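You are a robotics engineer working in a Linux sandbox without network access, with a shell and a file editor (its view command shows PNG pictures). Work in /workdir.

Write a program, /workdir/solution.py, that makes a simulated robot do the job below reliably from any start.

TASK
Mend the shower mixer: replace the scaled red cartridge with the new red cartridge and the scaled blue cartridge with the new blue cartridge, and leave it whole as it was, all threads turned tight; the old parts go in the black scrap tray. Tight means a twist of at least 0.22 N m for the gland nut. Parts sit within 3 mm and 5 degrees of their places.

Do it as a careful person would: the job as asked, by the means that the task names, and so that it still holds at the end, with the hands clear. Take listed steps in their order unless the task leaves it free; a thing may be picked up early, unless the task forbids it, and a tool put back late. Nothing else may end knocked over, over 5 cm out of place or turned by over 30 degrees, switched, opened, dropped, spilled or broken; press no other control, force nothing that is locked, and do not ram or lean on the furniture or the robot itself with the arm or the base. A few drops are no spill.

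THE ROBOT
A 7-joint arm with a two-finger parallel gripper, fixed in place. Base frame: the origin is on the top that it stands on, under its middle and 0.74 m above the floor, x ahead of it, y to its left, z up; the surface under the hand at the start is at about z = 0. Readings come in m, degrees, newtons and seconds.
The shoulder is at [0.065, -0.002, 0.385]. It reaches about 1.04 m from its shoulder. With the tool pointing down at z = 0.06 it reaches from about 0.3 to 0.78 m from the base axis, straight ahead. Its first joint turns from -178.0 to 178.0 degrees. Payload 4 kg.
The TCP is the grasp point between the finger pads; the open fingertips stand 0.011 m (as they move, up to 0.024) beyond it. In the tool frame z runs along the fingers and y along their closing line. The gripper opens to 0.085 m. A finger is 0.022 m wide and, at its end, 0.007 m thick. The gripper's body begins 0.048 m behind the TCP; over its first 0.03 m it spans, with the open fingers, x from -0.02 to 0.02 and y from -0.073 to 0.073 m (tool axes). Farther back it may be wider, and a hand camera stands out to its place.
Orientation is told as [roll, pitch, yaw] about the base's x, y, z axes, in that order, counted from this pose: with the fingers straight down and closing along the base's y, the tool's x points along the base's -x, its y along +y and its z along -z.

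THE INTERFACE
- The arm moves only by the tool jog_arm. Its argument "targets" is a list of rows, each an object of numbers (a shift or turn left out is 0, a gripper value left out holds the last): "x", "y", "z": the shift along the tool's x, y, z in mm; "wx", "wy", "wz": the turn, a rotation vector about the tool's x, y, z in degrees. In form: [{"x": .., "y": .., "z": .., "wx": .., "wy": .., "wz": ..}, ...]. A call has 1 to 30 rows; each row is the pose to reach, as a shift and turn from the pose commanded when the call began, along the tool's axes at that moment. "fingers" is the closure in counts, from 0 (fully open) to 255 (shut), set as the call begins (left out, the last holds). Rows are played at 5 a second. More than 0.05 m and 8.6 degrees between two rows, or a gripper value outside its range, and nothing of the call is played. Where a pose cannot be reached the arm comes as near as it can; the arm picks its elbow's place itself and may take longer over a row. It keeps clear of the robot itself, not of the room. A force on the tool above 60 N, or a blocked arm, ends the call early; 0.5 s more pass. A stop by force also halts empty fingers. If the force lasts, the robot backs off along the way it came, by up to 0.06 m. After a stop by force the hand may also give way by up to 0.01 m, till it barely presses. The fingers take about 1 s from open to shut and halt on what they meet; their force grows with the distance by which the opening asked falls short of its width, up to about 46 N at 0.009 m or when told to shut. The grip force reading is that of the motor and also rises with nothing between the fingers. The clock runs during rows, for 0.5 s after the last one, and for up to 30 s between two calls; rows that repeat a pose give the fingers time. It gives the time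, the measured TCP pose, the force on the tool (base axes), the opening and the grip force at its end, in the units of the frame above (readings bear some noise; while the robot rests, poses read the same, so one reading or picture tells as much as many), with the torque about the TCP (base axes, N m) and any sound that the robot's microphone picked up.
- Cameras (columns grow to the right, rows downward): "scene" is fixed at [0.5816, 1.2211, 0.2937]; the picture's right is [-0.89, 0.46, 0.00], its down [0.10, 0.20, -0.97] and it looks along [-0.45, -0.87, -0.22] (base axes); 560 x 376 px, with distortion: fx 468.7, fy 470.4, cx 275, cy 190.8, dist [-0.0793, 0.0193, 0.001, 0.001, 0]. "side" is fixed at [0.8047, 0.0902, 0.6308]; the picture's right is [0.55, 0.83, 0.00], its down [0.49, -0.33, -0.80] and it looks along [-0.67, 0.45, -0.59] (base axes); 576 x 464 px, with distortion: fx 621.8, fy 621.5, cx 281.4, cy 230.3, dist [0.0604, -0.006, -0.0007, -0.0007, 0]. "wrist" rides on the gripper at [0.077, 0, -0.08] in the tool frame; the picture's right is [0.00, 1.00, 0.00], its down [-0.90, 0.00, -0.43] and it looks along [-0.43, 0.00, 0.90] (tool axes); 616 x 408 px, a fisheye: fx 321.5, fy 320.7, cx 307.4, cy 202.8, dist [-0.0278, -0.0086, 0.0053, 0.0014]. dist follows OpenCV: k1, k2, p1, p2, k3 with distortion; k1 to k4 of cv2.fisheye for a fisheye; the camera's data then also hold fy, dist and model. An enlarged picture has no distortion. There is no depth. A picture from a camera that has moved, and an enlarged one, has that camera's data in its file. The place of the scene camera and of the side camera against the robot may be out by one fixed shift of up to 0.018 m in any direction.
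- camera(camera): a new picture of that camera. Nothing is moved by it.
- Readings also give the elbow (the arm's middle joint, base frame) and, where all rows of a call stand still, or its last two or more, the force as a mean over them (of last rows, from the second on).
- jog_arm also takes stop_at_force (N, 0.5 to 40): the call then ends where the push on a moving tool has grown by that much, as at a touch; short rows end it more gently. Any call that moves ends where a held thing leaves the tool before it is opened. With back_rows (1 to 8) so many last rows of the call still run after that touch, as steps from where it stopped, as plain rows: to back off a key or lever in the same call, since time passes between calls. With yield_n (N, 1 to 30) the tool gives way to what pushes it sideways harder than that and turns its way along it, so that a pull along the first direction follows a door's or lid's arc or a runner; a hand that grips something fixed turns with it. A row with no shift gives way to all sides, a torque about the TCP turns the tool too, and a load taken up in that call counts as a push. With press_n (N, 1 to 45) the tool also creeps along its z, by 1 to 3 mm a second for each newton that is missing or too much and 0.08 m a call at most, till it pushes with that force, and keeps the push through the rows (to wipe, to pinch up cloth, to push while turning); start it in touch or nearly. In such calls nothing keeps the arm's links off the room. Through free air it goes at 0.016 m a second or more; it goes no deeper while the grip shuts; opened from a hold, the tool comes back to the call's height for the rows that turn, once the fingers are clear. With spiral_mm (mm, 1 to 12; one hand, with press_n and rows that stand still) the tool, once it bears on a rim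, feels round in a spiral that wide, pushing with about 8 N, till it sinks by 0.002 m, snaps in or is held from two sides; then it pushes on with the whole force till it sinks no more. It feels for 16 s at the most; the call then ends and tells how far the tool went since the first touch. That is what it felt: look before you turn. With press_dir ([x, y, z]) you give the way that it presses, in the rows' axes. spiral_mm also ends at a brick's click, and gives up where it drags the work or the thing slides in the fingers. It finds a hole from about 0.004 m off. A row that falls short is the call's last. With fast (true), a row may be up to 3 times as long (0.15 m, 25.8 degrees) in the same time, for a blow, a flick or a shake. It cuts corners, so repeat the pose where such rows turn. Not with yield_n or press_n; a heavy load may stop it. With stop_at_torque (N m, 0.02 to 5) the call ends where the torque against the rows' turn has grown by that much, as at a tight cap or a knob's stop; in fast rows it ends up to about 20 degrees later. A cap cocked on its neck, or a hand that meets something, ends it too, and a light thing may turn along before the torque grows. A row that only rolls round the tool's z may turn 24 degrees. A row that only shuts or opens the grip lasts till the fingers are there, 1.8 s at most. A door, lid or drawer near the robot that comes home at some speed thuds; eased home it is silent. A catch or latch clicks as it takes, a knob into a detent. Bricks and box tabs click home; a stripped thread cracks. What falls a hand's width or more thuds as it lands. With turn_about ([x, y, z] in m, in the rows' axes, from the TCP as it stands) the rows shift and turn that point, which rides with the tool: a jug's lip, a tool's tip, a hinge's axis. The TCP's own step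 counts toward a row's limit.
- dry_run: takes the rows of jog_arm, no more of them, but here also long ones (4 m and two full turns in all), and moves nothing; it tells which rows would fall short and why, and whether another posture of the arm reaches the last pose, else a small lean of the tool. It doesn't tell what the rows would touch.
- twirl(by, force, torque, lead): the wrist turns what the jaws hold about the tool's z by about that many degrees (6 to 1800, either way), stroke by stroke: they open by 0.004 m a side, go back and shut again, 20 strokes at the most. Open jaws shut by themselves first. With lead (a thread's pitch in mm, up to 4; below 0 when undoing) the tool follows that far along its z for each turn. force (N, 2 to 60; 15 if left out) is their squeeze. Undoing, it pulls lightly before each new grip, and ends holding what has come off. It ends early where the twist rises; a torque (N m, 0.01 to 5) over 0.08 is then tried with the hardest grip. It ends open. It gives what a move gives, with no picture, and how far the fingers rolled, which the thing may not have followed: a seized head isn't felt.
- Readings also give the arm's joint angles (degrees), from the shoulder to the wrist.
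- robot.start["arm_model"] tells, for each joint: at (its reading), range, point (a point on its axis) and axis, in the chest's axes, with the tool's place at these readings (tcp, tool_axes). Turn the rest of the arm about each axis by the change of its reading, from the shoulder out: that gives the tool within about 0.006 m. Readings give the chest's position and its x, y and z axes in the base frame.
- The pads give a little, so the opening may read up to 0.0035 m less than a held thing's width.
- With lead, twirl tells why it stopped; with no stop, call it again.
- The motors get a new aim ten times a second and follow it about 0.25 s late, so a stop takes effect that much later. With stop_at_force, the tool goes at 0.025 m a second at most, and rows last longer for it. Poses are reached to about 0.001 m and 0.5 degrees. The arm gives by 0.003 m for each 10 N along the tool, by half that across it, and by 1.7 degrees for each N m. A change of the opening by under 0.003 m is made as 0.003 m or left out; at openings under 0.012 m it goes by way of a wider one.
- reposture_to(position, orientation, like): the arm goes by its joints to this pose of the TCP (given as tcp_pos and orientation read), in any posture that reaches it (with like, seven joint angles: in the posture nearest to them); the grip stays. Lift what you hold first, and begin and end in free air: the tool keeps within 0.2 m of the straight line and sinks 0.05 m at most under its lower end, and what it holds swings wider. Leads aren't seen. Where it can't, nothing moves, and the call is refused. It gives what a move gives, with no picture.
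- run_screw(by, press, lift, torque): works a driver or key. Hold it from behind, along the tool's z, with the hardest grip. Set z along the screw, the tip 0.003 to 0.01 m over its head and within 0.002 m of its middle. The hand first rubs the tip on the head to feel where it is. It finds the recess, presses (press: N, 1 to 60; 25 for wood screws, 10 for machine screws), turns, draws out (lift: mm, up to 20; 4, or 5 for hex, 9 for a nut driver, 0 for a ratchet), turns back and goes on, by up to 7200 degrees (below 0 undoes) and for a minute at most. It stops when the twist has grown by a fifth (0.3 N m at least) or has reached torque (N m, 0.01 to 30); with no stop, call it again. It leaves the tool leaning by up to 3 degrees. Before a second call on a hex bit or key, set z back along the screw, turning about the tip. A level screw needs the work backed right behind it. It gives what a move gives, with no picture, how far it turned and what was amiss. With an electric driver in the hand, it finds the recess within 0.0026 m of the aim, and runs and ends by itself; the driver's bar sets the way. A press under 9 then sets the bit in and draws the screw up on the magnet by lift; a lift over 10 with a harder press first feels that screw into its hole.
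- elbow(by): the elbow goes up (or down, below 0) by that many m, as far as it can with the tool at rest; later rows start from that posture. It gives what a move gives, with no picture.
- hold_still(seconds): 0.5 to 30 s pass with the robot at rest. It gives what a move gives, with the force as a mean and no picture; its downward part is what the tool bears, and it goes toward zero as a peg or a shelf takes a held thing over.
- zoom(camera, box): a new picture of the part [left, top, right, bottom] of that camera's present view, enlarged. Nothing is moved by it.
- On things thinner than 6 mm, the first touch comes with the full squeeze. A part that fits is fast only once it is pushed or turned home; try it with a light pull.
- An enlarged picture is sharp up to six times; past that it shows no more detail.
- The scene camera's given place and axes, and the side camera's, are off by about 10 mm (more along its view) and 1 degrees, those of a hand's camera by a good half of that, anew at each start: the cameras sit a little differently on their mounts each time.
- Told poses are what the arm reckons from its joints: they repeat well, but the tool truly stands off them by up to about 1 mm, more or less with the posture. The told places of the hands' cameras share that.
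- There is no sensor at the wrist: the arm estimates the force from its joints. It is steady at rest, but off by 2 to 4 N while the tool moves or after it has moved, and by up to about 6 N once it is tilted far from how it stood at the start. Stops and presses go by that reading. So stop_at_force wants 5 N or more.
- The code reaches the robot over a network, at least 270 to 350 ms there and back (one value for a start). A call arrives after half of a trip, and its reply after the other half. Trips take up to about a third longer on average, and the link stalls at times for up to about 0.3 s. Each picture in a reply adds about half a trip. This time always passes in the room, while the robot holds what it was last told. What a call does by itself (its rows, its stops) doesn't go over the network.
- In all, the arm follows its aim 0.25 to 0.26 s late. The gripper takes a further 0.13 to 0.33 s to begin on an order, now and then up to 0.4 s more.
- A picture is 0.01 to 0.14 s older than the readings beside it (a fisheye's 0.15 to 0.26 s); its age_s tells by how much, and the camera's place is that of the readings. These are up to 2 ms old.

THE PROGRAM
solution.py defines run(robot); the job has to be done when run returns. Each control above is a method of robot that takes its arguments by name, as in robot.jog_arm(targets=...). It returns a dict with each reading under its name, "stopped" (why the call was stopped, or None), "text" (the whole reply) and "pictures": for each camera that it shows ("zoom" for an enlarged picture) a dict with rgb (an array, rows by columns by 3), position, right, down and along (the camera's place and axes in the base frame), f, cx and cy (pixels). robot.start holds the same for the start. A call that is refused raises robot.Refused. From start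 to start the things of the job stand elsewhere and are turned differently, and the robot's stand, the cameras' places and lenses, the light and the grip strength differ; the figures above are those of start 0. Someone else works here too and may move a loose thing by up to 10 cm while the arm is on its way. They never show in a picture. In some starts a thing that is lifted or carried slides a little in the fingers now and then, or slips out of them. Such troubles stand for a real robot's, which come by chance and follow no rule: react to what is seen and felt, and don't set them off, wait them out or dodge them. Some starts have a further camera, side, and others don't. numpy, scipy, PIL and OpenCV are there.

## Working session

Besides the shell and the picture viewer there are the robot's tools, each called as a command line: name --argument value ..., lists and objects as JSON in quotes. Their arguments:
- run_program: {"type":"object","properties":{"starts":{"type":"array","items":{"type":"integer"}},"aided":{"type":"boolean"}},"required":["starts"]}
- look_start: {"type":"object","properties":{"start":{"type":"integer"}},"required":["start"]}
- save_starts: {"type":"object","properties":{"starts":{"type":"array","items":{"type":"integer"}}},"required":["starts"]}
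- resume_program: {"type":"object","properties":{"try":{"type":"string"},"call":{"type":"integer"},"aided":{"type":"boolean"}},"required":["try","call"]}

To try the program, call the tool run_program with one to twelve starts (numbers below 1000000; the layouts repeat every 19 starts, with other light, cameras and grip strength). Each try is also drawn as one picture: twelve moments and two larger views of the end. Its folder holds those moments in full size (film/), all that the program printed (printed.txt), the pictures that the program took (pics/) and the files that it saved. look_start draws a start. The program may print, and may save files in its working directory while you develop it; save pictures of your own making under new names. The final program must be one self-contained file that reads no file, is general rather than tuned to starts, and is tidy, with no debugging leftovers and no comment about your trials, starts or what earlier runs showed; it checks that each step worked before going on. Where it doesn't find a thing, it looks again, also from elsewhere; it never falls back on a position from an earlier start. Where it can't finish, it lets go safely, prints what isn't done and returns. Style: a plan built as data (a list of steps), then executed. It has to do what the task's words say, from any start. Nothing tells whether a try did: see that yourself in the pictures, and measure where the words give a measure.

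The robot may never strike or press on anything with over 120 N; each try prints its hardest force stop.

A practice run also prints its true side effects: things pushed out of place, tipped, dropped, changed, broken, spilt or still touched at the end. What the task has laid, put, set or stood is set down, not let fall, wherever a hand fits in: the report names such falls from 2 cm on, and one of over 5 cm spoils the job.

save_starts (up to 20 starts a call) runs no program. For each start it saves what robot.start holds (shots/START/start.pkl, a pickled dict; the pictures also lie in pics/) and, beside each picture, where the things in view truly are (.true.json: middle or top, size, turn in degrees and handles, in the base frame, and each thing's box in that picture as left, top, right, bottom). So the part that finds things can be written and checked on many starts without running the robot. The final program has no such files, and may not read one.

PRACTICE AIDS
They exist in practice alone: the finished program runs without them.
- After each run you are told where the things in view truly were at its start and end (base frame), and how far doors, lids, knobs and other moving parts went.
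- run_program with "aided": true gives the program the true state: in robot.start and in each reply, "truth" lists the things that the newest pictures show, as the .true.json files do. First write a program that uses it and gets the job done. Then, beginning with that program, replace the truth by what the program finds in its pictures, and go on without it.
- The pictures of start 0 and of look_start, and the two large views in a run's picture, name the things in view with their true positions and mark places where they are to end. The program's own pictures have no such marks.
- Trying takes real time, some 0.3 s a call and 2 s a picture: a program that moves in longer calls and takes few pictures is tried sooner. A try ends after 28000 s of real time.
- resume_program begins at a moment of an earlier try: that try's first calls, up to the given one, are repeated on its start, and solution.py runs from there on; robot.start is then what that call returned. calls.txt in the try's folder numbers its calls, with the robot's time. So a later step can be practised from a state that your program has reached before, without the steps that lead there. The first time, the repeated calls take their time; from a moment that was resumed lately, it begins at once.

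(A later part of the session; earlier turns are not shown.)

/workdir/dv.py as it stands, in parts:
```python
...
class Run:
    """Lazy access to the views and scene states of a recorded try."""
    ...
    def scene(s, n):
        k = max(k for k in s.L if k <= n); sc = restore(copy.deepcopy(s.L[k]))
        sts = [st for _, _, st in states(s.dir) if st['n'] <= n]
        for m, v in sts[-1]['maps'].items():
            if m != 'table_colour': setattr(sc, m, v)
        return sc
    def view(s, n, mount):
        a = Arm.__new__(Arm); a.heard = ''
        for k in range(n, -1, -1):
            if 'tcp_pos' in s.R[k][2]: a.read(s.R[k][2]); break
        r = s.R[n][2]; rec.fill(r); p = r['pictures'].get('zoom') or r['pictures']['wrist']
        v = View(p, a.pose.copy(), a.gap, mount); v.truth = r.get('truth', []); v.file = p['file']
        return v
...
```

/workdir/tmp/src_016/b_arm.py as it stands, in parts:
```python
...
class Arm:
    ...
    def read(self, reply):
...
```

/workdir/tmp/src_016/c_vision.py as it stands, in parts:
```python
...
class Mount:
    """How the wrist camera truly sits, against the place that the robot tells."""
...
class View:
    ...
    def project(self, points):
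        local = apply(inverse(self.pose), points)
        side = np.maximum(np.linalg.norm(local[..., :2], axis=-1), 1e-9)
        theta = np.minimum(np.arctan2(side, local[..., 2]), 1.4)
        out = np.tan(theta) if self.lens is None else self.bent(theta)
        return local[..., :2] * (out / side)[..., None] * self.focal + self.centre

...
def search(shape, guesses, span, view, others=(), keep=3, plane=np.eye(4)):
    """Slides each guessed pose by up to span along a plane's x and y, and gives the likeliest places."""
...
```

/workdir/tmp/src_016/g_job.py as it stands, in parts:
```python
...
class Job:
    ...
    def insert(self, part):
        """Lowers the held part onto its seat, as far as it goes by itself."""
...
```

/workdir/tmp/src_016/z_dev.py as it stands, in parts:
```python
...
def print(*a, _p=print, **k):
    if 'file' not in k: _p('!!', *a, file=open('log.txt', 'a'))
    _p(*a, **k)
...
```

```bash
cd /workdir; python3 - <<'E'
import sys; sys.path.insert(0,'.')
from dv import *
ims=[]
for name,ns in (('016_start314',(102,104,107)),):
    r=Run(name)
    for n in ns:
        v=r.view(n,Mount()); ims.append(cv2.imread(v.file))
r=Run('016_start312'); import re
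L=open(r.dir+'/log.txt').read().split('\n')
k=[i for i,l in enumerate(L) if 'EXAMINED' in l and 's0.60 w0.89' in l][0]; print(L[k][:100]); n=int(re.search(r'#(\d+)',L[k-1]).group(1))
sc=r.scene(n); v=r.view(n,sc.mount); im=cv2.imread(v.file); xyz=np.array(eval(re.search(r'\[.*?\]',L[k]).group(0)))/1000
cv2.circle(im,tuple(int(x) for x in v.project(xyz)),25,(0,0,255),1); ims.append(im)
cv2.imwrite('tmp/m.png',np.vstack([np.hstack(ims[:2]),np.hstack(ims[2:])]))
E
grep -h EXAMINED runs/016_start312/log.txt | grep -v NONE | awk '{print $4,$5,$7,$8,$9,$11}' | sort -r | head -40 | awk 'NR%4==1'
```

```text
  EXAMINED red handle s0.60 w0.89 n366 [341.0, -50.4, 36.4] y176.2 t171.9 [{'centre': [0.271, 1.592,
s0.60 w0.89 [341.0, -50.4, 36.4] t171.9
s0.58 w0.85 [367.3, -49.8, 37.9] t156.1
s0.57 w0.83 [354.3, -40.3, 36.6] t172.8
s0.57 w0.82 [372.1, -69.8, 33.5] t90.0
s0.56 w0.80 [362.6, -53.4, 40.3] t155.0
s0.56 w0.79 [366.6, -49.6, 36.3] t152.9
s0.56 w0.78 [367.2, -74.3, 36.1] t90.0
s0.56 w0.77 [359.3, -81.2, 33.2] t90.0
s0.56 w0.76 [359.1, -80.9, 32.5] t90.0
s0.55 w0.75 [359.3, -81.2, 33.0] t90.0
```

View /workdir/tmp/m.png

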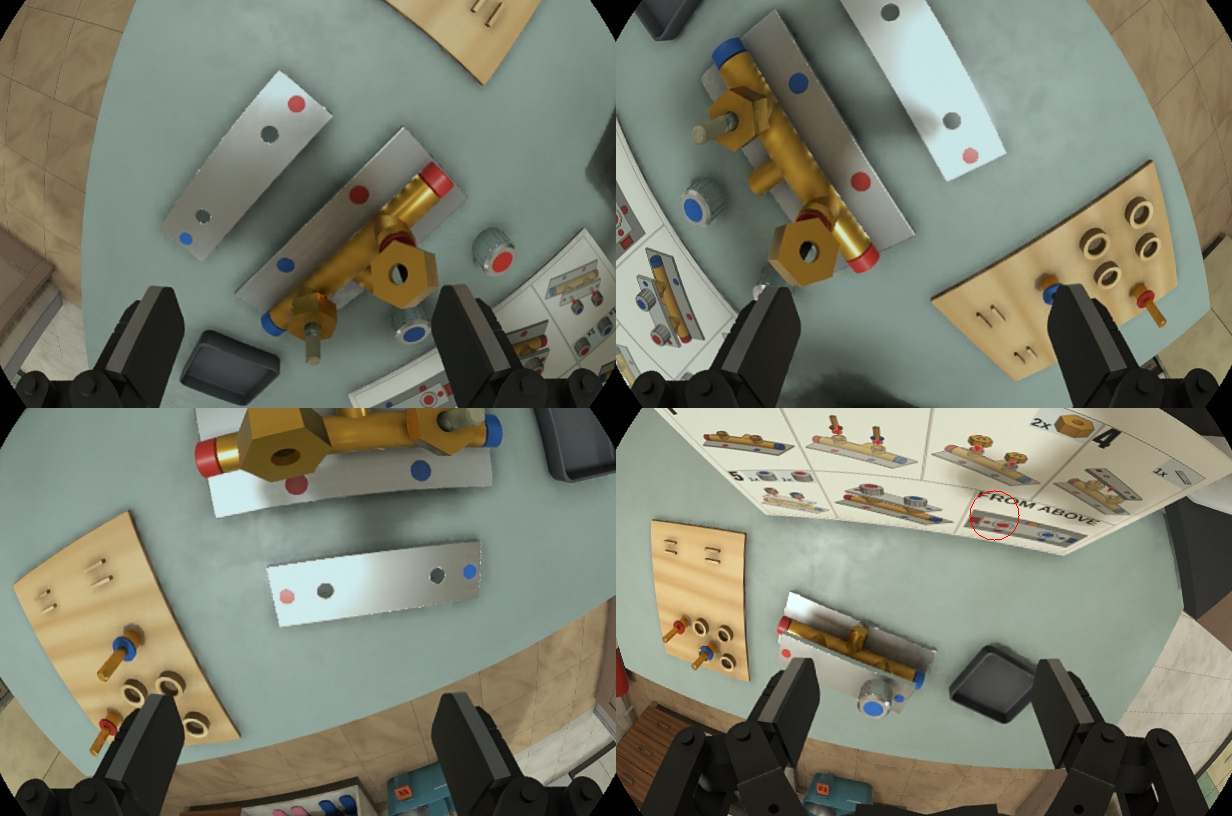

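```bash
cd /workdir; wc -l src/*.py; cat build.sh; cat src/a_geom.py src/b_arm.py
```

```text
  104 src/a_geom.py
  174 src/b_arm.py
  313 src/c_vision.py
  135 src/d_things.py
  382 src/e_scene.py
  160 src/f_grips.py
  516 src/g_job.py
   67 src/x_exp.py
   18 src/y_drop.py
   83 src/z_dev.py
 1952 total
#!/bin/bash
cd /workdir; if [ "$1" = final ]; then cat src/[a-h]_*.py > solution.py; else cat src/[a-h]_*.py src/z_dev.py $@ > solution.py; fi; python3 -c "import solution" && wc -l solution.py; rm -rf __pycache__
import contextlib
import copy
import itertools
import math

import cv2
import numpy as np
from scipy import ndimage
from scipy.optimize import least_squares
from scipy.spatial.transform import Rotation

# ---------------------------------------------------------------- geometry

UP = np.array([0.0, 0.0, 1.0])


def unit(v):
    v = np.asarray(v, float)
    return v / np.maximum(np.linalg.norm(v, axis=-1, keepdims=True), 1e-12)


def shift(x=0.0, y=0.0, z=0.0):
    pose = np.eye(4)
    pose[:3, 3] = x, y, z
    return pose


def turn(x=0.0, y=0.0, z=0.0):
    """The pose that turns by a rotation vector in degrees."""
    pose = np.eye(4)
    pose[:3, :3] = cv2.Rodrigues(np.radians([float(x), float(y), float(z)]))[0]
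    return pose


def inverse(pose):
    out = np.eye(4)
    out[:3, :3] = pose[:3, :3].T
    out[:3, 3] = -pose[:3, :3].T @ pose[:3, 3]
    return out


def apply(pose, points):
    return np.asarray(points, float) @ pose[:3, :3].T + pose[:3, 3]


def rotvec(pose):
    return Rotation.from_matrix(pose[:3, :3]).as_rotvec(degrees=True)


def twist(six):
    """The pose for a shift in m and a turn in degrees."""
    return shift(*six[:3]) @ turn(*six[3:])


def untwist(pose):
    return np.r_[pose[:3, 3], rotvec(pose)]


def heading(v):
    return math.degrees(math.atan2(v[1], v[0]))


def direction(degrees):
    return np.array([np.cos(np.radians(degrees)), np.sin(np.radians(degrees)), 0.0])


def wrap(degrees, period=360.0):
    return (degrees + period / 2) % period - period / 2


def angle(a, b):
    return math.degrees(math.acos(max(-1, min(1, a @ b / math.sqrt((a @ a) * (b @ b))))))


def distance(a, b):
    return float(np.linalg.norm(a[:3, 3] - b[:3, 3]))


def raised(pose, by):
    return shift(z=by) @ pose


def at_height(pose, z):
    return raised(pose, z - pose[2, 3])


def lowest(pose, points):
    return float(apply(pose, points)[:, 2].min())


def between(corners):
    """A convex body's corners and points on the lines that join them."""
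    return np.vstack([(s * corners[:, None] + (1 - s) * corners[None]).reshape(-1, 3) for s in (0, 0.25, 0.5)])


def standing(x, y, z=0.0, yaw=0.0):
    return shift(x, y, z) @ turn(z=yaw)


def hand_pose(point, yaw, lean=0.0):
    """Fingers down at a point with the camera towards yaw; they lean towards the camera's side."""
    return shift(*point) @ turn(z=yaw) @ turn(x=180) @ turn(y=lean)


# ---------------------------------------------------------------- the arm

SHOULDER = np.array([0.06, 0.0, 0.385])
UPPER_ARM, FOREARM, WRIST_TO_TCP = 0.4208, 0.3143, 0.3095
FULL_OPENING = 0.085


class Trouble(Exception):
    """A step did not work out as planned."""


def azimuth(point):
    return heading(np.asarray(point)[:2] - SHOULDER[:2])


def radius(point):
    return float(np.linalg.norm(np.asarray(point)[:2] - SHOULDER[:2]))


def around(reach, bearing, z):
    """The point at a distance and a bearing from the arm's first axis."""
    return np.r_[(SHOULDER + reach * direction(bearing))[:2], z]


def wrist_of(pose):
    return pose[:3, 3] - WRIST_TO_TCP * pose[:3, 2]


def posture(pose):
    """For the elbow-up posture: the stretch in m, the wrist's bend and the last joint's angle.

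    A hand that points straight down needs no bend to keep its wrist from flipping."""
    reach = wrist_of(pose) - SHOULDER
    stretch = np.linalg.norm(reach)
    line = reach / stretch
    cosine = np.clip((FOREARM ** 2 + stretch ** 2 - UPPER_ARM ** 2) / (2 * FOREARM * stretch), -1, 1)
    forearm = cosine * line - np.sqrt(1 - cosine ** 2) * unit(UP - line * line[2])
    bend = angle(forearm, pose[:3, 2])
    if angle(pose[:3, 2], -UP) < 3:
        return stretch, max(bend, 20), polar(pose)[3]
    return stretch, bend, heading(forearm @ pose[:3, :3])


def reachable(pose):
    stretch, bend, roll = posture(pose)
    return (0.265 < stretch < 0.729 and 14 < bend < 110 and abs(roll) < 155 and radius(wrist_of(pose)) > 0.24
            and abs(wrap(roll - polar(pose)[3])) < 75)


def polar(pose):
    """The wrist's distance and bearing, the TCP's height, and the hand's roll and tilt against that bearing."""
    wrist = wrist_of(pose)
    local = turn(z=-azimuth(wrist)) @ pose
    tilt = unit([local[1, 2], -local[0, 2]]) * angle(local[:3, 2], -UP)
    return np.r_[radius(wrist), azimuth(wrist), pose[2, 3], heading((turn(*-tilt) @ local)[:3, 0]), tilt]


def from_polar(values):
    reach, bearing, z, roll = values[:4]
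    pose = turn(z=bearing) @ turn(*values[4:]) @ turn(z=roll) @ turn(x=180)
    pose[:3, 3] = around(reach, bearing, 0) + WRIST_TO_TCP * pose[:3, 2]
    return at_height(pose, z)


def glide(start, end):
    """Poses between two sets of polar values that ease in and out."""
    fine = [from_polar(start + s * (end - start)) for s in np.linspace(0, 1, 9)]
    rows = 8 * max(max(distance(a, b) / 0.045, np.linalg.norm(rotvec(inverse(a) @ b)) / 16)
                   for a, b in zip(fine, fine[1:]))
    weights = np.ones(1) if rows < 0.5 else np.r_[0.5, np.ones(int(rows)), 0.5]
    return [from_polar(start + s * (end - start)) for s in np.cumsum(weights) / weights.sum()]


def finger_reach(opening):
    """How far the fingertips stand beyond the TCP."""
    link, shut = 0.0574, -0.101
    sine = shut + opening / 2 / link
    return 0.024 + link * (np.sqrt(1 - sine ** 2) - np.sqrt(1 - shut ** 2))


def counts(opening):
    return int(np.clip(round(255 * (1 - opening / FULL_OPENING)), 0, 255))


class Arm:
    """Moves the robot by poses in the base frame; aim is the commanded pose and pose the measured one."""

    def __init__(self, robot):
        self.robot, self.heard = robot, ""
        self.read(robot.start)
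        self.aim = self.pose.copy()

    def read(self, reply):
        self.reply = reply
        self.pose = shift(*reply["tcp_pos"])
        self.pose[:3, :3] = (Rotation.from_euler("xyz", reply["orientation"], degrees=True).as_matrix()
                             @ np.diag([-1.0, 1.0, -1.0]))
        self.gap, self.joints = reply["finger_gap"], reply["joint angles"]
        self.push, self.twist = reply["force"][2], reply["torque"][2]
        self.heard += str(reply.get("heard", ""))

    def play(self, poses, **options):
        """Runs through the poses; tells whether the arm was stopped on the way."""
        for first in range(0, len(poses), 30):
            start, chunk = self.aim, poses[first:first + 30]
            steps = [untwist(inverse(start) @ pose) * [1000, 1000, 1000, 1, 1, 1] for pose in chunk]
            rows = [dict(zip(("x", "y", "z", "wx", "wy", "wz"), map(float, step))) for step in steps]
            self.read(self.robot.jog_arm(targets=rows, **options))
            if "out of reach" in self.reply["text"]:
                self.aim = self.pose.copy()
                raise Trouble("a pose was out of reach")
            if "left the tool" in self.reply["text"]:
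                self.aim = self.pose.copy()
                raise Trouble("the load slipped")
            if self.reply["stopped"]:
                self.aim = self.nearest([start] + chunk)
                return True
            self.aim = self.pose.copy() if "press_n" in options else chunk[-1]
        return False

    def nearest(self, poses):
        """The pose on a path that lies closest to where the tool has stopped."""
        scale = np.array([1, 1, 1, 0.002, 0.002, 0.002])
        best = 0.004, self.pose.copy()
        for a, b in zip(poses, poses[1:]):
            line, here = (untwist(inverse(a) @ pose) * scale for pose in (b, self.pose))
            s = np.clip(line @ here / max(line @ line, 1e-12), 0, 1)
            if np.linalg.norm(here - s * line) < best[0]:
                best = np.linalg.norm(here - s * line), a @ twist(s * line / scale)
        return best[1]

    def move(self, *goals, **options):
        """Through free air, by way of each goal, turning the way that the last joint allows."""
        poses, here = [], polar(self.aim)
        here[3] = self.joints[6] + wrap(here[3] - self.joints[6])
        for goal in goals:
            there = polar(goal)
            roll = here[3] if abs(wrap(there[3] - here[3])) < 12 else posture(goal)[2]
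            there[3] = roll + wrap(there[3] - roll)
            if goal is goals[-1] or np.abs(there - here).max() > 0.001:
                poses += poses[-1:] + glide(here, there)
                here = there
        if self.play(poses, fast=True, **options):
            raise Trouble(self.reply["stopped"])
        self.reconcile()

    def reconcile(self):
        """In free air the readings scatter about the commanded pose; a wide miss means that a stop has reset it."""
        miss = untwist(inverse(self.aim) @ self.pose)
        wide = np.linalg.norm(miss[:3]) > 0.0012 or np.linalg.norm(miss[3:]) > 0.5
        self.aim = self.aim @ twist(miss * (1 if wide else 0.4))

    def feel(self, goal, force=7, step=0.005, gentle=0.0, **options):
        """Straight up or down to a pose, the last stretch gently; tells whether a touch stopped it."""
        start, end = self.aim[2, 3], goal[2, 3]
        brake = end - np.sign(end - start) * min(gentle, abs(end - start))
        heights = np.r_[np.linspace(start, brake, 1 + int(np.ceil(abs(brake - start) / step)))[1:],
                        np.linspace(brake, end, 1 + int(np.ceil(abs(end - brake) / 0.002)))[1:]]
        return self.play([at_height(goal, height) for height in heights], stop_at_force=force, **options)

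    def roll(self, degrees, lead=0.0, step=15, **options):
        """Turns clockwise about the fingers' line, and follows a thread with that lead."""
        turns = np.linspace(0, degrees, 1 + int(np.ceil(abs(degrees) / step)))[1:]
        return self.play([self.aim @ turn(z=by) @ shift(z=lead * by / 360) for by in turns], **options)

    def grip(self, opening):
        self.read(self.robot.jog_arm(targets=[{}], fingers=counts(opening)))

    def raise_elbow(self):
        if abs(self.joints[2]) > 40:
            self.read(self.robot.elbow(by=0.2))
            self.reconcile()
```

```bash
cd /workdir; cat src/f_grips.py
```

```text
# ---------------------------------------------------------------- grips and places

MOST_LEAN, MOST_SLANT, LEAST_BITE, FINGERS_FIRST, REGRIP = 62, 0.52, 0.003, 0.008, 3
HAND_BLOCKS = [((-0.038, 0.038), (-0.042, 0.042), (-0.1, -0.06)), ((-0.065, 0.045), (-0.045, 0.045), (-0.16, -0.088)),
               ((0.04, 0.1), (-0.035, 0.035), (-0.17, -0.072)), ((-0.05, 0.05), (-0.05, 0.05), (-0.33, -0.15))]


def hand_cloud(opening):
    """Points all over the hand, in the tool frame."""
    bodies = finger_hulls(opening) + [np.array(list(itertools.product(*block))) for block in HAND_BLOCKS]
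    return np.unique(np.vstack([between(body) for body in bodies]).round(4), axis=0)


class Planner:
    """Chooses how to take a part and where to put it, so that the arm reaches and the hand has room."""

    def __init__(self, scene, part):
        self.scene, self.part = scene, part
        self.floor = np.maximum(scene.heights(part), BOARD_TOP * scene.wooden)
        self.margins = [ndimage.grey_dilation(self.floor, size) for size in (3, 5, 7)]
        self.cloud = hand_cloud(part.opening) + [0, 0, finger_reach(part.width) - finger_reach(part.opening)]

    def sunk(self, points):
        """By how much the deepest of some points lies in what is on the table."""
        return float((self.floor[cell_of(points)] + 0.0005 - points[:, 2]).max())

    def bite(self, grip):
        """How deep the part's flanks lie between the pads, and how much wider than its usual grip it is there."""
        x, y, z = apply(grip, self.part.shape.samples[:, :3]).T
        tip, half = finger_reach(self.part.width), self.part.width / 2
        inside = (np.abs(x) < 0.012) & (z < tip)
        if ((np.abs(x) < 0.04) & (z < -0.04)).any():
            return 0.0, 0.0
        return tip - z[inside & (np.abs(y) > 0.99 * half)].min(initial=tip), np.abs(y[inside]).max(initial=half) - half

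    def holds(self, resting):
        """The poses that look the same as the resting one, and poses of the hand in their frame.

        A part that is not upright is taken from its -x side, which is on top when it lies."""
        part = self.part
        if resting[2, 2] > 0.8:
            return [resting], [hand_pose((x, 0, part.hold), yaw, lean)
                               for x in part.holds_at for yaw in part.facings for lean in range(-30, 31, 10)]
        if part.symmetry or resting[2, 2] < -0.9:
            spins = range(0, 360, part.symmetry or 20)
        else:
            spins = heading(-resting[2, :2]) + np.arange(-60, 61, 10)
        yaws = (0, 180, 30, 210) if isinstance(part, Nut) else (0, 180)
        local = [hand_pose((x, 0, z), yaw, lean) @ shift(z=-0.01)
                 for x in part.holds_at for z in part.waists for yaw in yaws for lean in range(-180, 180, 5)]
        return ([resting @ turn(z=spin) for spin in spins],
                [hand for hand in local if hand[0, 2] > -0.01 or isinstance(part, Plate)])

    def grasps(self, resting):
        """Poses of the hand on the part where it rests, each with the part's pose in that hand and a price."""
        part = self.part
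        foot = lowest(resting, part.shape.corners)
        tips = [(x, 0, finger_reach(part.width)) for x in (-0.012, 0.012)]
        fingers = self.cloud[self.cloud[:, 2] > 0]
        for pose, grasp in itertools.product(*self.holds(resting)):
            hand = pose @ grasp
            if abs(hand[2, 1]) < MOST_SLANT and hand[2, 2] < -np.cos(np.radians(MOST_LEAN)):
                up = (UP - hand[2, 1] * hand[:3, 1]) / (1 - hand[2, 1] ** 2)
                hand = shift(*up * max(0, foot + 0.0022 - lowest(hand, tips))) @ hand
                rise = max(0, self.sunk(apply(hand, fingers)) + 0.0001)
                hand = shift(*up * rise) @ hand
                grip = inverse(hand) @ pose
                depth, excess = self.bite(grip)
                if depth > LEAST_BITE and excess < 0.0035:
                    yield hand, grip, 100 * rise + 200 * max(0.007 - depth, 0) + 1000 * excess

    def cost(self, hand, pose):
        """What speaks against this pose of the hand with the part at that pose; infinite where it can't be."""
        lean, foot = angle(hand[:3, 2], -UP), lowest(pose, self.part.shape.corners)
        on_mixer = pose[2, 2] > 0.99 and foot > 0.03
        if abs(hand[2, 1]) > MOST_SLANT or lean > (self.part.lean if on_mixer else MOST_LEAN):
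            return np.inf
        if not reachable(hand) or not reachable(raised(hand, CRUISE - foot)):
            return np.inf
        points = apply(hand, self.cloud)
        if not on_mixer:
            points[:, 2] += np.clip(foot + 0.001 - points[:, 2].min(), 0, FINGERS_FIRST)
        if self.sunk(points) > 0:
            return np.inf
        cells = cell_of(points)
        stretch, bend, roll = posture(hand)
        by_leaflet = np.mean(self.scene.tall[cells] & (points[:, 2] < LEAFLET_TOP))
        cramped = 0 if on_mixer else sum((points[:, 2] < margin[cells]).any() for margin in self.margins)
        off_centre = abs((inverse(pose) @ hand)[0, 3])
        balked = sum(distance(hand, other) < 0.015 and abs(hand[:3, 1] @ other[:3, 1]) > 0.9
                     and angle(hand[:3, 2], other[:3, 2]) < 15 for other in self.scene.balked)
        return (0.7 * cramped + lean * (0.02 if hand[2, 0] >= 0 else 0.035) + 2 * abs(hand[2, 1]) + 15 * off_centre
                + 0.3 * (roll / 150) ** 2 + 20 * max(stretch - 0.69, 0) + 0.04 * max(28 - bend, 0)
                + (by_leaflet > 0) + 20 * by_leaflet + 3 * balked)

    def stopovers(self):
        """Spots for a part that needs a new grip: upright ones, else ones from which it can be tipped further up."""
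        part = self.part
        ends = self.scene.spots(part)
        if isinstance(part, Plate):
            hands = [hand_pose((0, 0, part.hold), yaw) for yaw in part.facings]
            hands = [hand for hand in hands if reachable(self.scene.mixer.pose @ part.seat @ hand)]
            ends = [(price, pose) for price, pose in ends if any(reachable(pose @ hand) for hand in hands)]
        found = ends
        for before, rest in zip(part.rests, part.rests[1:]):
            if part.pose[2, 2] < rest[2, 2] + 0.7:
                grips = [(price + self.place(grip, ends)[0], inverse(grip)) for hand, grip, price in self.grasps(rest)
                         if abs(hand[2, 1]) < 0.01 and angle(grip[2, :3], -before[2, :3]) < MOST_LEAN]
                ends = self.onward(self.scene.spots(part, rest), grips)
                found = found + ends
        return sorted(found, key=lambda pair: pair[0])

    def onward(self, spots, grips):
        """Some spots from which one of the priced grips can take the part, with the cost of all that follows."""
        grips = sorted((pair for pair in grips if pair[0] < np.inf), key=lambda pair: pair[0])
        grips, found = grips[::len(grips) // 16 + 1], []
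        for price, pose in spots:
            cost = min((later + self.cost(pose @ hand, pose) for later, hand in grips), default=np.inf)
            if cost < np.inf:
                found.append((price + cost + REGRIP, pose))
            if len(found) == 60:
                break
        return sorted(found, key=lambda pair: pair[0])

    @staticmethod
    def detour(start, end):
        return 0.003 * abs(posture(start)[2] - posture(end)[2]) + distance(start, at_height(end, start[2, 3]))

    def place(self, grip, targets, start=None, bound=np.inf):
        """The least cost of bringing the part to one of the targets in this grip, and the hand's pose for it."""
        best, back = (bound, None), inverse(grip)
        for price, pose in targets:
            if price >= best[0]:
                break
            cost = price + self.cost(pose @ back, pose)
            if cost < best[0] and start is not None:
                cost += self.detour(start, pose @ back)
            if cost < best[0]:
                best = cost, pose @ back
        return best

    def cheapest(self, options, targets):
        """The least total cost, and its grasp, of priced grasps that bring the part to one of the targets."""
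        bound, best = np.inf, None
        for cost, hand, grip in sorted(options, key=lambda option: option[0]):
            if cost < bound:
                rest, end = self.place(grip, targets, hand, bound - cost) if targets is not None else (0, hand)
                if end is not None:
                    bound, best = cost + rest, (hand, grip)
        return bound, best

    def take(self, targets, start, roll=None):
        """The best grasp that brings the part to one of the targets, if need be close to a roll; or None."""
        options = []
        for hand, grip, price in self.grasps(self.part.pose):
            wish = self.detour(start, hand) if roll is None else 0.01 * abs(posture(hand)[2] - roll)
            options.append((self.cost(hand, hand @ grip) + price + wish, hand, grip))
        return self.cheapest(options, targets)[1]
```

```bash
cd /workdir; cat src/g_job.py
```

```text
# ---------------------------------------------------------------- the job

ROLL_LIMIT, TIGHT, NEARLY_DOWN = 150, 0.38, 1020
SURVEY = [(0.57, bearing, 22) for bearing in (80, 54, 27, 0)]
FARTHER = ([(0.72, bearing, 35) for bearing in (85, 62, 38, 14, -10)]
           + [(0.42, bearing, 0) for bearing in (80, 50, 20, -10)])


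def vantage(reach, bearing, lean):
    return hand_pose(around(reach, bearing, 0.36), bearing, lean)


def facing(point, roll, height):
    """A pose of the hand that points at a place on the table from a height, as upright as the arm's reach allows."""
    bearing = np.clip(azimuth(point), -40, 88)
    poses = (standing(*around(reach, bearing, 0), bearing) @ turn(y=-lean) @ hand_pose((0, 0, height), roll)
             for reach in np.arange(max(radius(point), 0.37), 0.3, -0.02) for lean in (0, 12, 24))
    return next(pose for pose in poses if reachable(pose) and reachable(raised(pose, 0.02)))


def towards(pose, height):
    """The pose, raised to nearly that height as far as the arm reaches."""
    while pose[2, 3] < height - 0.05 and reachable(raised(pose, 0.03)):
        pose = raised(pose, 0.03)
    return pose


class Job:
    """The steps of the plan; each one looks before it acts and raises Trouble unless it has worked."""

    def __init__(self, robot):
        self.robot, self.arm, self.scene = robot, Arm(robot), Scene()
        self.held = self.grip = None
        self.overview, self.idle_twists = [], []

    # ------------------------------------------------------------ looking

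    def look(self):
        if self.held:
            self.held.pose = self.arm.pose @ self.grip
        picture = self.robot.camera(camera="wrist")["pictures"]["wrist"]
        return View(picture, self.arm.pose, self.arm.gap, self.scene.mount)

    def look_closer(self, view, *things):
        """The view and, where they fill only a small part of it, an enlarged one of some things."""
        pixels = view.project(np.vstack([apply(thing.pose, thing.shape.corners) for thing in things]))
        size = np.array(view.clear.shape[::-1])
        low, high = np.clip(pixels.min(axis=0) - 20, 0, size), np.clip(pixels.max(axis=0) + 20, 0, size)
        if not 40 < (high - low).min() <= (high - low).max() < 0.75 * size.min():
            return [view]
        picture = self.robot.zoom(camera="wrist", box=[int(edge) for edge in (*low, *high)])["pictures"]["zoom"]
        return [view, View(picture, view.hand, view.gap, self.scene.mount)]

    def look_around(self, point, height):
        """Three views from above a point, each from another side."""
        if self.scene.tall[cell_of(facing(point, 0, height)[:2, 3] + polygon(24, 0.12))].any():
            height = LEAFLET_TOP + 0.05
        views = []
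        for roll in (-110, 0, 110) if self.arm.joints[6] < 0 else (110, 0, -110):
            self.travel(facing(point, roll, height))
            views.append(self.look())
        return views

    def examine(self, part, point):
        """The best fit of a part in close views round a point; where that lies aside, round its own place."""
        for _ in range(2):
            views = self.look_around(point, 0.25 if isinstance(part, Plate) else 0.2)
            for thing in self.scene.known(*(other for other in self.scene.parts if other.fitted)):
                fit = self.scene.refine(thing, thing.pose, views)
                if fit.sure:
                    self.scene.put(thing, fit.pose)
            fit = self.scene.pin_down(part, views)
            if not fit.good or np.linalg.norm((fit.pose[:3, 3] - point)[:2]) < 0.13:
                return fit
            point = fit.pose[:3, 3]
        return None

    def sightings(self, thing):
        """Fits of a thing from ever more places: where it was last, then from high up over the whole table."""
        vantages, small = [vantage(*place) for place in SURVEY + FARTHER], isinstance(thing, Part)
        if thing.last_seen is not None:
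            vantages.sort(key=lambda pose: np.linalg.norm((pose[:3, 3] - thing.last_seen)[:2]))
            if small:
                yield self.examine(thing, thing.last_seen)
        for pose in vantages:
            self.travel(pose)
            fit = self.scene.discover(thing, [self.look()])
            if fit and fit.good:
                yield self.examine(thing, fit.pose[:3, 3]) if small else fit

    def hunt(self, thing):
        """Takes the first sure sighting of a thing, else the best one."""
        self.scene.forget(thing)
        fits = []
        for fit in filter(lambda fit: fit and fit.good, self.sightings(thing)):
            fits.append(fit)
            if fit.sure or thing.last_seen is not None and np.linalg.norm(fit.pose[:3, 3] - thing.last_seen) < 0.003:
                fits = [fit]
                break
        if not fits:
            raise Trouble(f"the {thing.name} is nowhere in sight")
        self.scene.put(thing, max(fits, key=lambda fit: fit.weight).pose)
        thing.fitted = isinstance(thing, Part) and self.scene.on_stem(thing, thing.entry)

    def locate(self, thing, view):
        """Takes a thing's pose from a view, else hunts for it; tells whether it is where the view was aimed."""
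        scene = self.scene
        if thing.fitted and not self.locate(scene.mixer, view):
            return False
        fit = scene.settle(thing, [view]) if thing.fitted else scene.track(thing, view)
        if not (fit.sure or isinstance(thing, Part)):
            fit = max(filter(None, [fit, scene.discover(thing, [view])]), key=lambda fit: fit.weight)
        if fit.sure or fit.good and (thing.fitted or not isinstance(thing, Part)):
            scene.put(thing, fit.pose)
            return True
        before = thing.pose
        self.hunt(thing)
        return distance(before, thing.pose) < 0.003

    def check_grip(self, views):
        """Takes from the views how the held part sits in the fingers now."""
        fit = self.scene.in_hand(self.held, views)
        if fit.good:
            self.held.pose, self.grip = fit.pose, inverse(views[0].hand) @ fit.pose

    # ------------------------------------------------------------ moving

    def aloft(self, hand):
        """The hand's pose, raised so that neither it nor its load can touch the things on the table."""
        low = lowest(hand, hand_cloud(0.04))
        if self.held:
            low = min(low, lowest(hand @ self.grip, self.held.shape.corners))
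        return raised(hand, max(0, self.scene.ceiling(self.held) - low))

    def travel(self, goal):
        """Up, across and down to a pose; an empty hand opens on the way."""
        start = self.aloft(self.arm.aim)
        start, end = towards(start, goal[2, 3]), towards(goal, start[2, 3])
        self.arm.move(start, end, goal, **({} if self.held else {"fingers": counts(FULL_OPENING)}))
        self.arm.raise_elbow()

    def lift(self):
        """Straight up until the hand is clear of the work; tells whether something holds it back."""
        return self.arm.feel(self.aloft(self.arm.aim), self.held.pull if self.held else 15)

    def approach(self, choose, observe, offset=np.eye(4)):
        """Hovers over the hand's pose that is chosen, until a look from there leaves the choice as it is."""
        seen_from = None
        for _ in range(7):
            hand, grip = choose()
            hover = self.aloft(hand)
            lookouts = (at_height(hover @ aside, hover[2, 3]) for aside in (offset, inverse(offset)))
            lookout = next(filter(reachable, lookouts), hover)
            if (seen_from is not None and distance(seen_from, lookout) < 0.015
                    and angle(seen_from[:3, 0], hand[:3, 0]) < 40):
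                if np.abs(untwist(inverse(self.arm.aim) @ hover) * [1, 1, 1, 0.001, 0.001, 0.001]).max() > 0.002:
                    self.travel(hover)
                return hand, grip
            self.travel(lookout)
            seen_from = lookout if observe(self.look(), hand @ grip) else None
        raise Trouble("the scene keeps changing")

    def close_on(self, part):
        self.arm.grip(0)
        if not part.width - 0.004 < self.arm.gap < part.width + 0.008:
            raise Trouble(f"the fingers missed the {part.name}")

    def check_held(self):
        if self.arm.gap < self.held.width - 0.004:
            raise Trouble(f"the {self.held.name} slipped")

    def let_go(self):
        self.held = None
        self.arm.grip(self.arm.gap + 0.016)
        self.arm.move(self.aloft(self.arm.aim))
        self.arm.grip(FULL_OPENING)

    def grasp(self, part, targets, roll=None):
        """Closes the fingers on a part in a way that suits one of the targets, else a stopover."""
        seated = part.fitted

        def choose():
            if part.fitted != seated:
                raise Trouble(f"the {part.name} is not where it was")
            planner, start = Planner(self.scene, part), self.arm.aim
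            choice = planner.take(targets(), start, roll) or planner.take(planner.stopovers(), start, roll)
            if not choice:
                self.scene.forget(part)
                raise Trouble(f"there is no way to take the {part.name}")
            return choice

        hand, grip = self.approach(choose, lambda view, _: self.locate(part, view))
        self.scene.balked.append(hand)
        self.arm.feel(hand, gentle=0.004, fingers=counts(part.opening))
        if self.arm.pose[2, 3] > hand[2, 3] + 0.0025:
            raise Trouble(f"something is in the way of the {part.name}")
        x, _, z = (inverse(self.arm.pose) @ hand)[:3, 3]
        self.close_on(part)
        self.scene.balked.clear()
        self.grip = shift(x, 0, z) @ grip

    def pick_up(self, part, targets):
        self.grasp(part, targets, -ROLL_LIMIT if isinstance(part, Nut) and part.fitted else None)
        start, seated = self.arm.aim, part.fitted
        if seated and isinstance(part, Nut):
            self.work_loose(part)
        if isinstance(part, Handle):
            part.snapped = False
        self.held, part.fitted, part.scrapped = part, False, False
        if self.lift():
            self.check_held()
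            self.arm.feel(at_height(self.arm.aim, start[2, 3]))
            self.held, part.fitted = None, seated
            raise Trouble(f"the {part.name} did not come along")

    def bring(self, part, targets):
        """Gets a part into the hand in a grip that suits one of the targets."""
        for _ in range(4):
            if self.held is not part:
                self.pick_up(part, targets)
            if Planner(self.scene, part).place(self.grip, targets(), self.arm.aim)[1] is not None:
                return
            self.set_aside()
        raise Trouble(f"no grip on the {part.name} suits its place")

    def carry(self, targets, observe, offset=np.eye(4)):
        """Hovers with the held part over one of the targets; gives the hand's pose that puts it there."""
        def choose():
            hand = Planner(self.scene, self.held).place(self.grip, targets(), self.arm.aim)[1]
            if hand is None:
                raise Trouble(f"the {self.held.name} can't be put down in this grip")
            return hand, self.grip

        return self.approach(choose, observe, offset)[0]

    def set_down(self, targets, into=None):
        """Stands the held part on the table or into the tray, and sees that it is there."""
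        part = self.held

        def observe(view, pose):
            self.check_grip([view])
            return self.locate(into, view) if into else self.scene.is_bare(view, part, pose)

        hand = self.carry(targets, observe)
        self.arm.feel(raised(hand, -0.01), gentle=0.016)
        self.check_held()
        if self.arm.pose[2, 3] > hand[2, 3] + FINGERS_FIRST + 0.003:
            self.scene.bare[cell_of((hand @ self.grip)[:3, 3])] = False
            raise Trouble(f"something is under the {part.name}")
        part.pose = hand @ self.grip
        self.let_go()
        view = self.look()
        if into:
            self.locate(into, view)
        self.locate(part, view)

    def set_aside(self):
        self.set_down(lambda: Planner(self.scene, self.held).stopovers())

    def insert(self, part):
        """Lowers the held part onto its seat, as far as it goes by itself."""
        def observe(view, _):
            if not self.locate(self.scene.mixer, view):
                return False
            self.check_grip(self.look_closer(view, part))
            return True

        offset = shift(y=0.07) if isinstance(part, Plate) else shift(x=-0.03)
        hand = self.carry(lambda: self.scene.seats(part), observe, offset)
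        if self.arm.feel(raised(hand, part.entry + 0.004)):
            raise Trouble(f"the {part.name} was stopped above its seat")
        self.arm.reconcile()
        line, self.arm.heard = hand, ""
        for tries_left in (2, 1, 0):
            self.arm.feel(at_height(line, hand[2, 3] - 0.007), step=0.003, gentle=0.016 + part.stop)
            self.check_held()
            height = self.arm.pose[2, 3] - hand[2, 3]
            if height < -0.0045:
                raise Trouble(f"the {part.name} has missed its seat")
            if height < part.stop + 0.0025:
                return hand
            if tries_left:
                self.arm.play([self.arm.aim] * 2, press_n=8, spiral_mm=2, press_dir=list(-self.arm.aim[2, :3]))
                line = self.arm.aim
        raise Trouble(f"the {part.name} does not go on")

    def press_home(self, handle, hand):
        """Pushes a handle down in small steps until it snaps onto its stem."""
        while "snap" not in self.arm.heard and self.arm.push < 45 and self.arm.aim[2, 3] > hand[2, 3] - 0.022:
            self.arm.play([raised(self.arm.aim, -0.0025)])
        handle.snapped = "snap" in self.arm.heard or abs(self.arm.pose[2, 3] - hand[2, 3]) < 0.0015
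        self.arm.play([at_height(self.arm.aim, self.arm.pose[2, 3])])
        if not handle.snapped:
            raise Trouble(f"the {handle.name} did not snap on")

    def stroke(self, nut, degrees, torque):
        """Turns the gripped nut clockwise by up to so much, with a new grip where the wrist has run out.

        Tells whether the twist has stopped it."""
        sense = np.sign(degrees)
        room = ROLL_LIMIT + sense * polar(self.arm.aim)[3]
        if room < 20:
            back = 60 * ((2 * ROLL_LIMIT + 10 - room) // 60)
            self.arm.grip(nut.opening)
            if self.arm.roll(-sense * back, step=22):
                raise Trouble(self.arm.reply["stopped"])
            self.close_on(nut)
            room += back
        self.idle_twists.append(self.arm.twist)
        before = polar(self.arm.aim)[3]
        step = 3 if sense > 0 and nut.wound > NEARLY_DOWN - 1 else 15
        stopped = self.arm.roll(sense * min(abs(degrees), room), PITCH, step, stop_at_torque=torque)
        nut.wound += before - polar(self.arm.aim)[3]
        nut.pose = self.arm.aim @ self.grip
        if not stopped:
            self.idle_twists.append(self.arm.twist)
        return stopped

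    def work_loose(self, nut):
        """Unscrews the gripped nut until a light pull lifts it; a thread that has only just caught is run in first."""
        for _ in range(14):
            if nut.wound > 1:
                if self.stroke(nut, -nut.wound, 0.7) and nut.wound < 400:
                    nut.wound = 0
                continue
            start = self.arm.aim
            if not self.arm.feel(raised(start, 0.006), step=0.002):
                return
            self.arm.play([start])
            self.stroke(nut, 70, TIGHT)
            nut.wound = 240
        raise Trouble(f"the {nut.name} does not come off")

    def pull_tight(self):
        """Turns on in small steps; tells whether the twist then shows the nut to be tight."""
        idle, twists = np.median(self.idle_twists), []
        for _ in range(10):
            self.arm.roll(1.5)
            twists.append(self.arm.twist - idle)
            if len(twists) > 1 and min(twists[-2:]) >= TIGHT:
                return True
        return np.mean(twists[-5:]) >= 0.8 * TIGHT

    def recover(self):
        """Takes stock after a mishap and gets the hand clear of the work."""
        self.arm.read(self.robot.hold_still(seconds=0.5))
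        part = self.held
        if part and self.arm.gap < part.width - 0.004:
            part.pose, self.held = self.arm.pose @ self.grip, None
            self.scene.forget(part)
        if not self.held and self.arm.gap > 0.005 and self.arm.reply["grasp_force"] > 10:
            self.arm.grip(self.arm.gap + 0.016)
        self.lift()

    # ------------------------------------------------------------ the steps

    def survey(self, mixer):
        """Finds the mixer, learns from it how the camera sits, and maps the table."""
        self.arm.move(at_height(self.arm.aim, 0.38))
        self.overview = []
        for place in SURVEY if azimuth(self.arm.aim[:3, 3]) > 40 else SURVEY[::-1]:
            self.travel(vantage(*place))
            self.overview.append(self.look())
        fit = self.scene.discover(mixer, self.overview, together=False)
        if fit and fit.good:
            self.scene.put(mixer, fit.pose)
        else:
            self.hunt(mixer)
        self.overview += self.look_around(mixer.place, 0.17)
        self.scene.calibrate(self.overview)
        if self.scene.calibrate(self.overview) > 1.5:
            raise Trouble("the views of the mixer do not agree")
        self.scene.learn_table(self.overview)

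    def find(self, thing):
        fit = self.scene.discover(thing, self.overview)
        if fit and fit.good:
            self.scene.put(thing, fit.pose)
        else:
            self.hunt(thing)

    def map_table(self, _):
        for view in self.overview:
            self.scene.map_ground(view)

    def remove(self, part):
        """Takes a part off the mixer and stands it on the table."""
        def targets():
            return self.scene.spots(part)

        self.bring(part, targets)
        self.set_down(targets)

    def scrap(self, part):
        def targets():
            return self.scene.tray_spots(part)

        if self.held is part or not self.scene.in_tray(part):
            self.bring(part, targets)
            self.set_down(targets, self.scene.tray)
        part.scrapped = self.scene.in_tray(part)
        if not part.scrapped:
            raise Trouble(f"the {part.name} is not in the tray")

    def fit(self, part):
        play = part.stop if isinstance(part, Nut) else 0
        if not self.scene.is_home(part, play):
            self.bring(part, lambda: self.scene.seats(part))
            hand = self.insert(part)
            if isinstance(part, Handle):
                self.press_home(part, hand)
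            if isinstance(part, Nut):
                part.wound = 0
            part.pose, part.fitted = raised(hand, play) @ self.grip, True
            self.let_go()
        self.locate(part, self.look())
        if not self.scene.is_home(part, play):
            raise Trouble(f"the {part.name} is not in its place")

    def tighten(self, nut):
        """Screws a nut down, slowly at the end, until it is tight; takes it off for a new start if it won't be."""
        if not self.scene.is_home(nut, nut.stop):
            self.fit(nut)
        self.grasp(nut, lambda: None, ROLL_LIMIT)
        self.idle_twists, tight = [self.arm.twist], False
        for _ in range(14):
            left = NEARLY_DOWN - nut.wound
            tight = self.stroke(nut, left if left > 1 else 90, TIGHT) and self.pull_tight()
            if tight:
                break
        self.let_go()
        self.locate(nut, self.look())
        if not (tight and self.scene.is_home(nut)):
            self.remove(nut)
            raise Trouble(f"the {nut.name} did not come tight on its seat")

    def inspect(self, thing):
        """Sees that the outer parts are on the mixer, or that the old ones are in the tray."""
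        self.travel(facing(thing.place, 0, 0.2))
        view = self.look()
        if thing is self.scene.tray:
            seen = [thing] + [part for part in self.scene.parts if part.name.startswith("scaled")]
        else:
            seen = [part for part in self.scene.parts if isinstance(part, (Handle, Plate))]
        for other in seen:
            self.locate(other, view)
            if other.name.startswith("scaled"):
                self.scrap(other)
            elif other is not thing and not self.scene.is_home(other):
                raise Trouble(f"the {other.name} is not in its place")

    def attempt(self, action, name):
        """Does a step, with a few new tries after a mishap; tells whether it is done."""
        thing = self.scene.named(name)
        for count in range(8):
            try:
                if self.held and count % 3 == 2:
                    self.set_aside()
                if thing.pose is None and thing.last_seen is not None:
                    self.hunt(thing)
                getattr(self, action)(thing)
                return True
            except (Trouble, self.robot.Refused) as trouble:
                print(f"{action} {name}: {trouble}")
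            with contextlib.suppress(Trouble, self.robot.Refused):
                self.recover()
        return False

    def withdraw(self):
        """Puts down what is in the hand, if need be just where it is, and takes the hand up and away."""
        for last_try in (False, False, True):
            with contextlib.suppress(Trouble, self.robot.Refused):
                self.recover()
                if self.held and last_try:
                    self.arm.feel(at_height(self.arm.aim, 0.02))
                    self.let_go()
                if self.held:
                    self.set_aside()
                self.travel(vantage(0.5, np.clip(azimuth(self.arm.aim[:3, 3]), 0, 80), 0))
                return


PLAN = [
    ("survey", "mixer"),
    ("find", "scrap tray"),
    ("map_table", "mixer"),
    ("find", "new red cartridge"),
    ("find", "new blue cartridge"),
    ("remove", "red handle"),
    ("remove", "blue handle"),
    ("remove", "cover plate"),
    ("remove", "red gland nut"),
    ("scrap", "scaled red cartridge"),
    ("fit", "new red cartridge"),
    ("fit", "red gland nut"),
    ("tighten", "red gland nut"),
    ("remove", "blue gland nut"),
    ("scrap", "scaled blue cartridge"),
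    ("fit", "new blue cartridge"),
    ("fit", "blue gland nut"),
    ("tighten", "blue gland nut"),
    ("fit", "cover plate"),
    ("fit", "red handle"),
    ("fit", "blue handle"),
    ("inspect", "scrap tray"),
    ("inspect", "mixer"),
]


def run(robot):
    job = Job(robot)
    left = list(PLAN)
    while left and job.attempt(*left[0]):
        left.pop(0)
    job.withdraw()
    print("Not done: " + "; ".join(" ".join(step) for step in left) if left else "The mixer is mended.")
```

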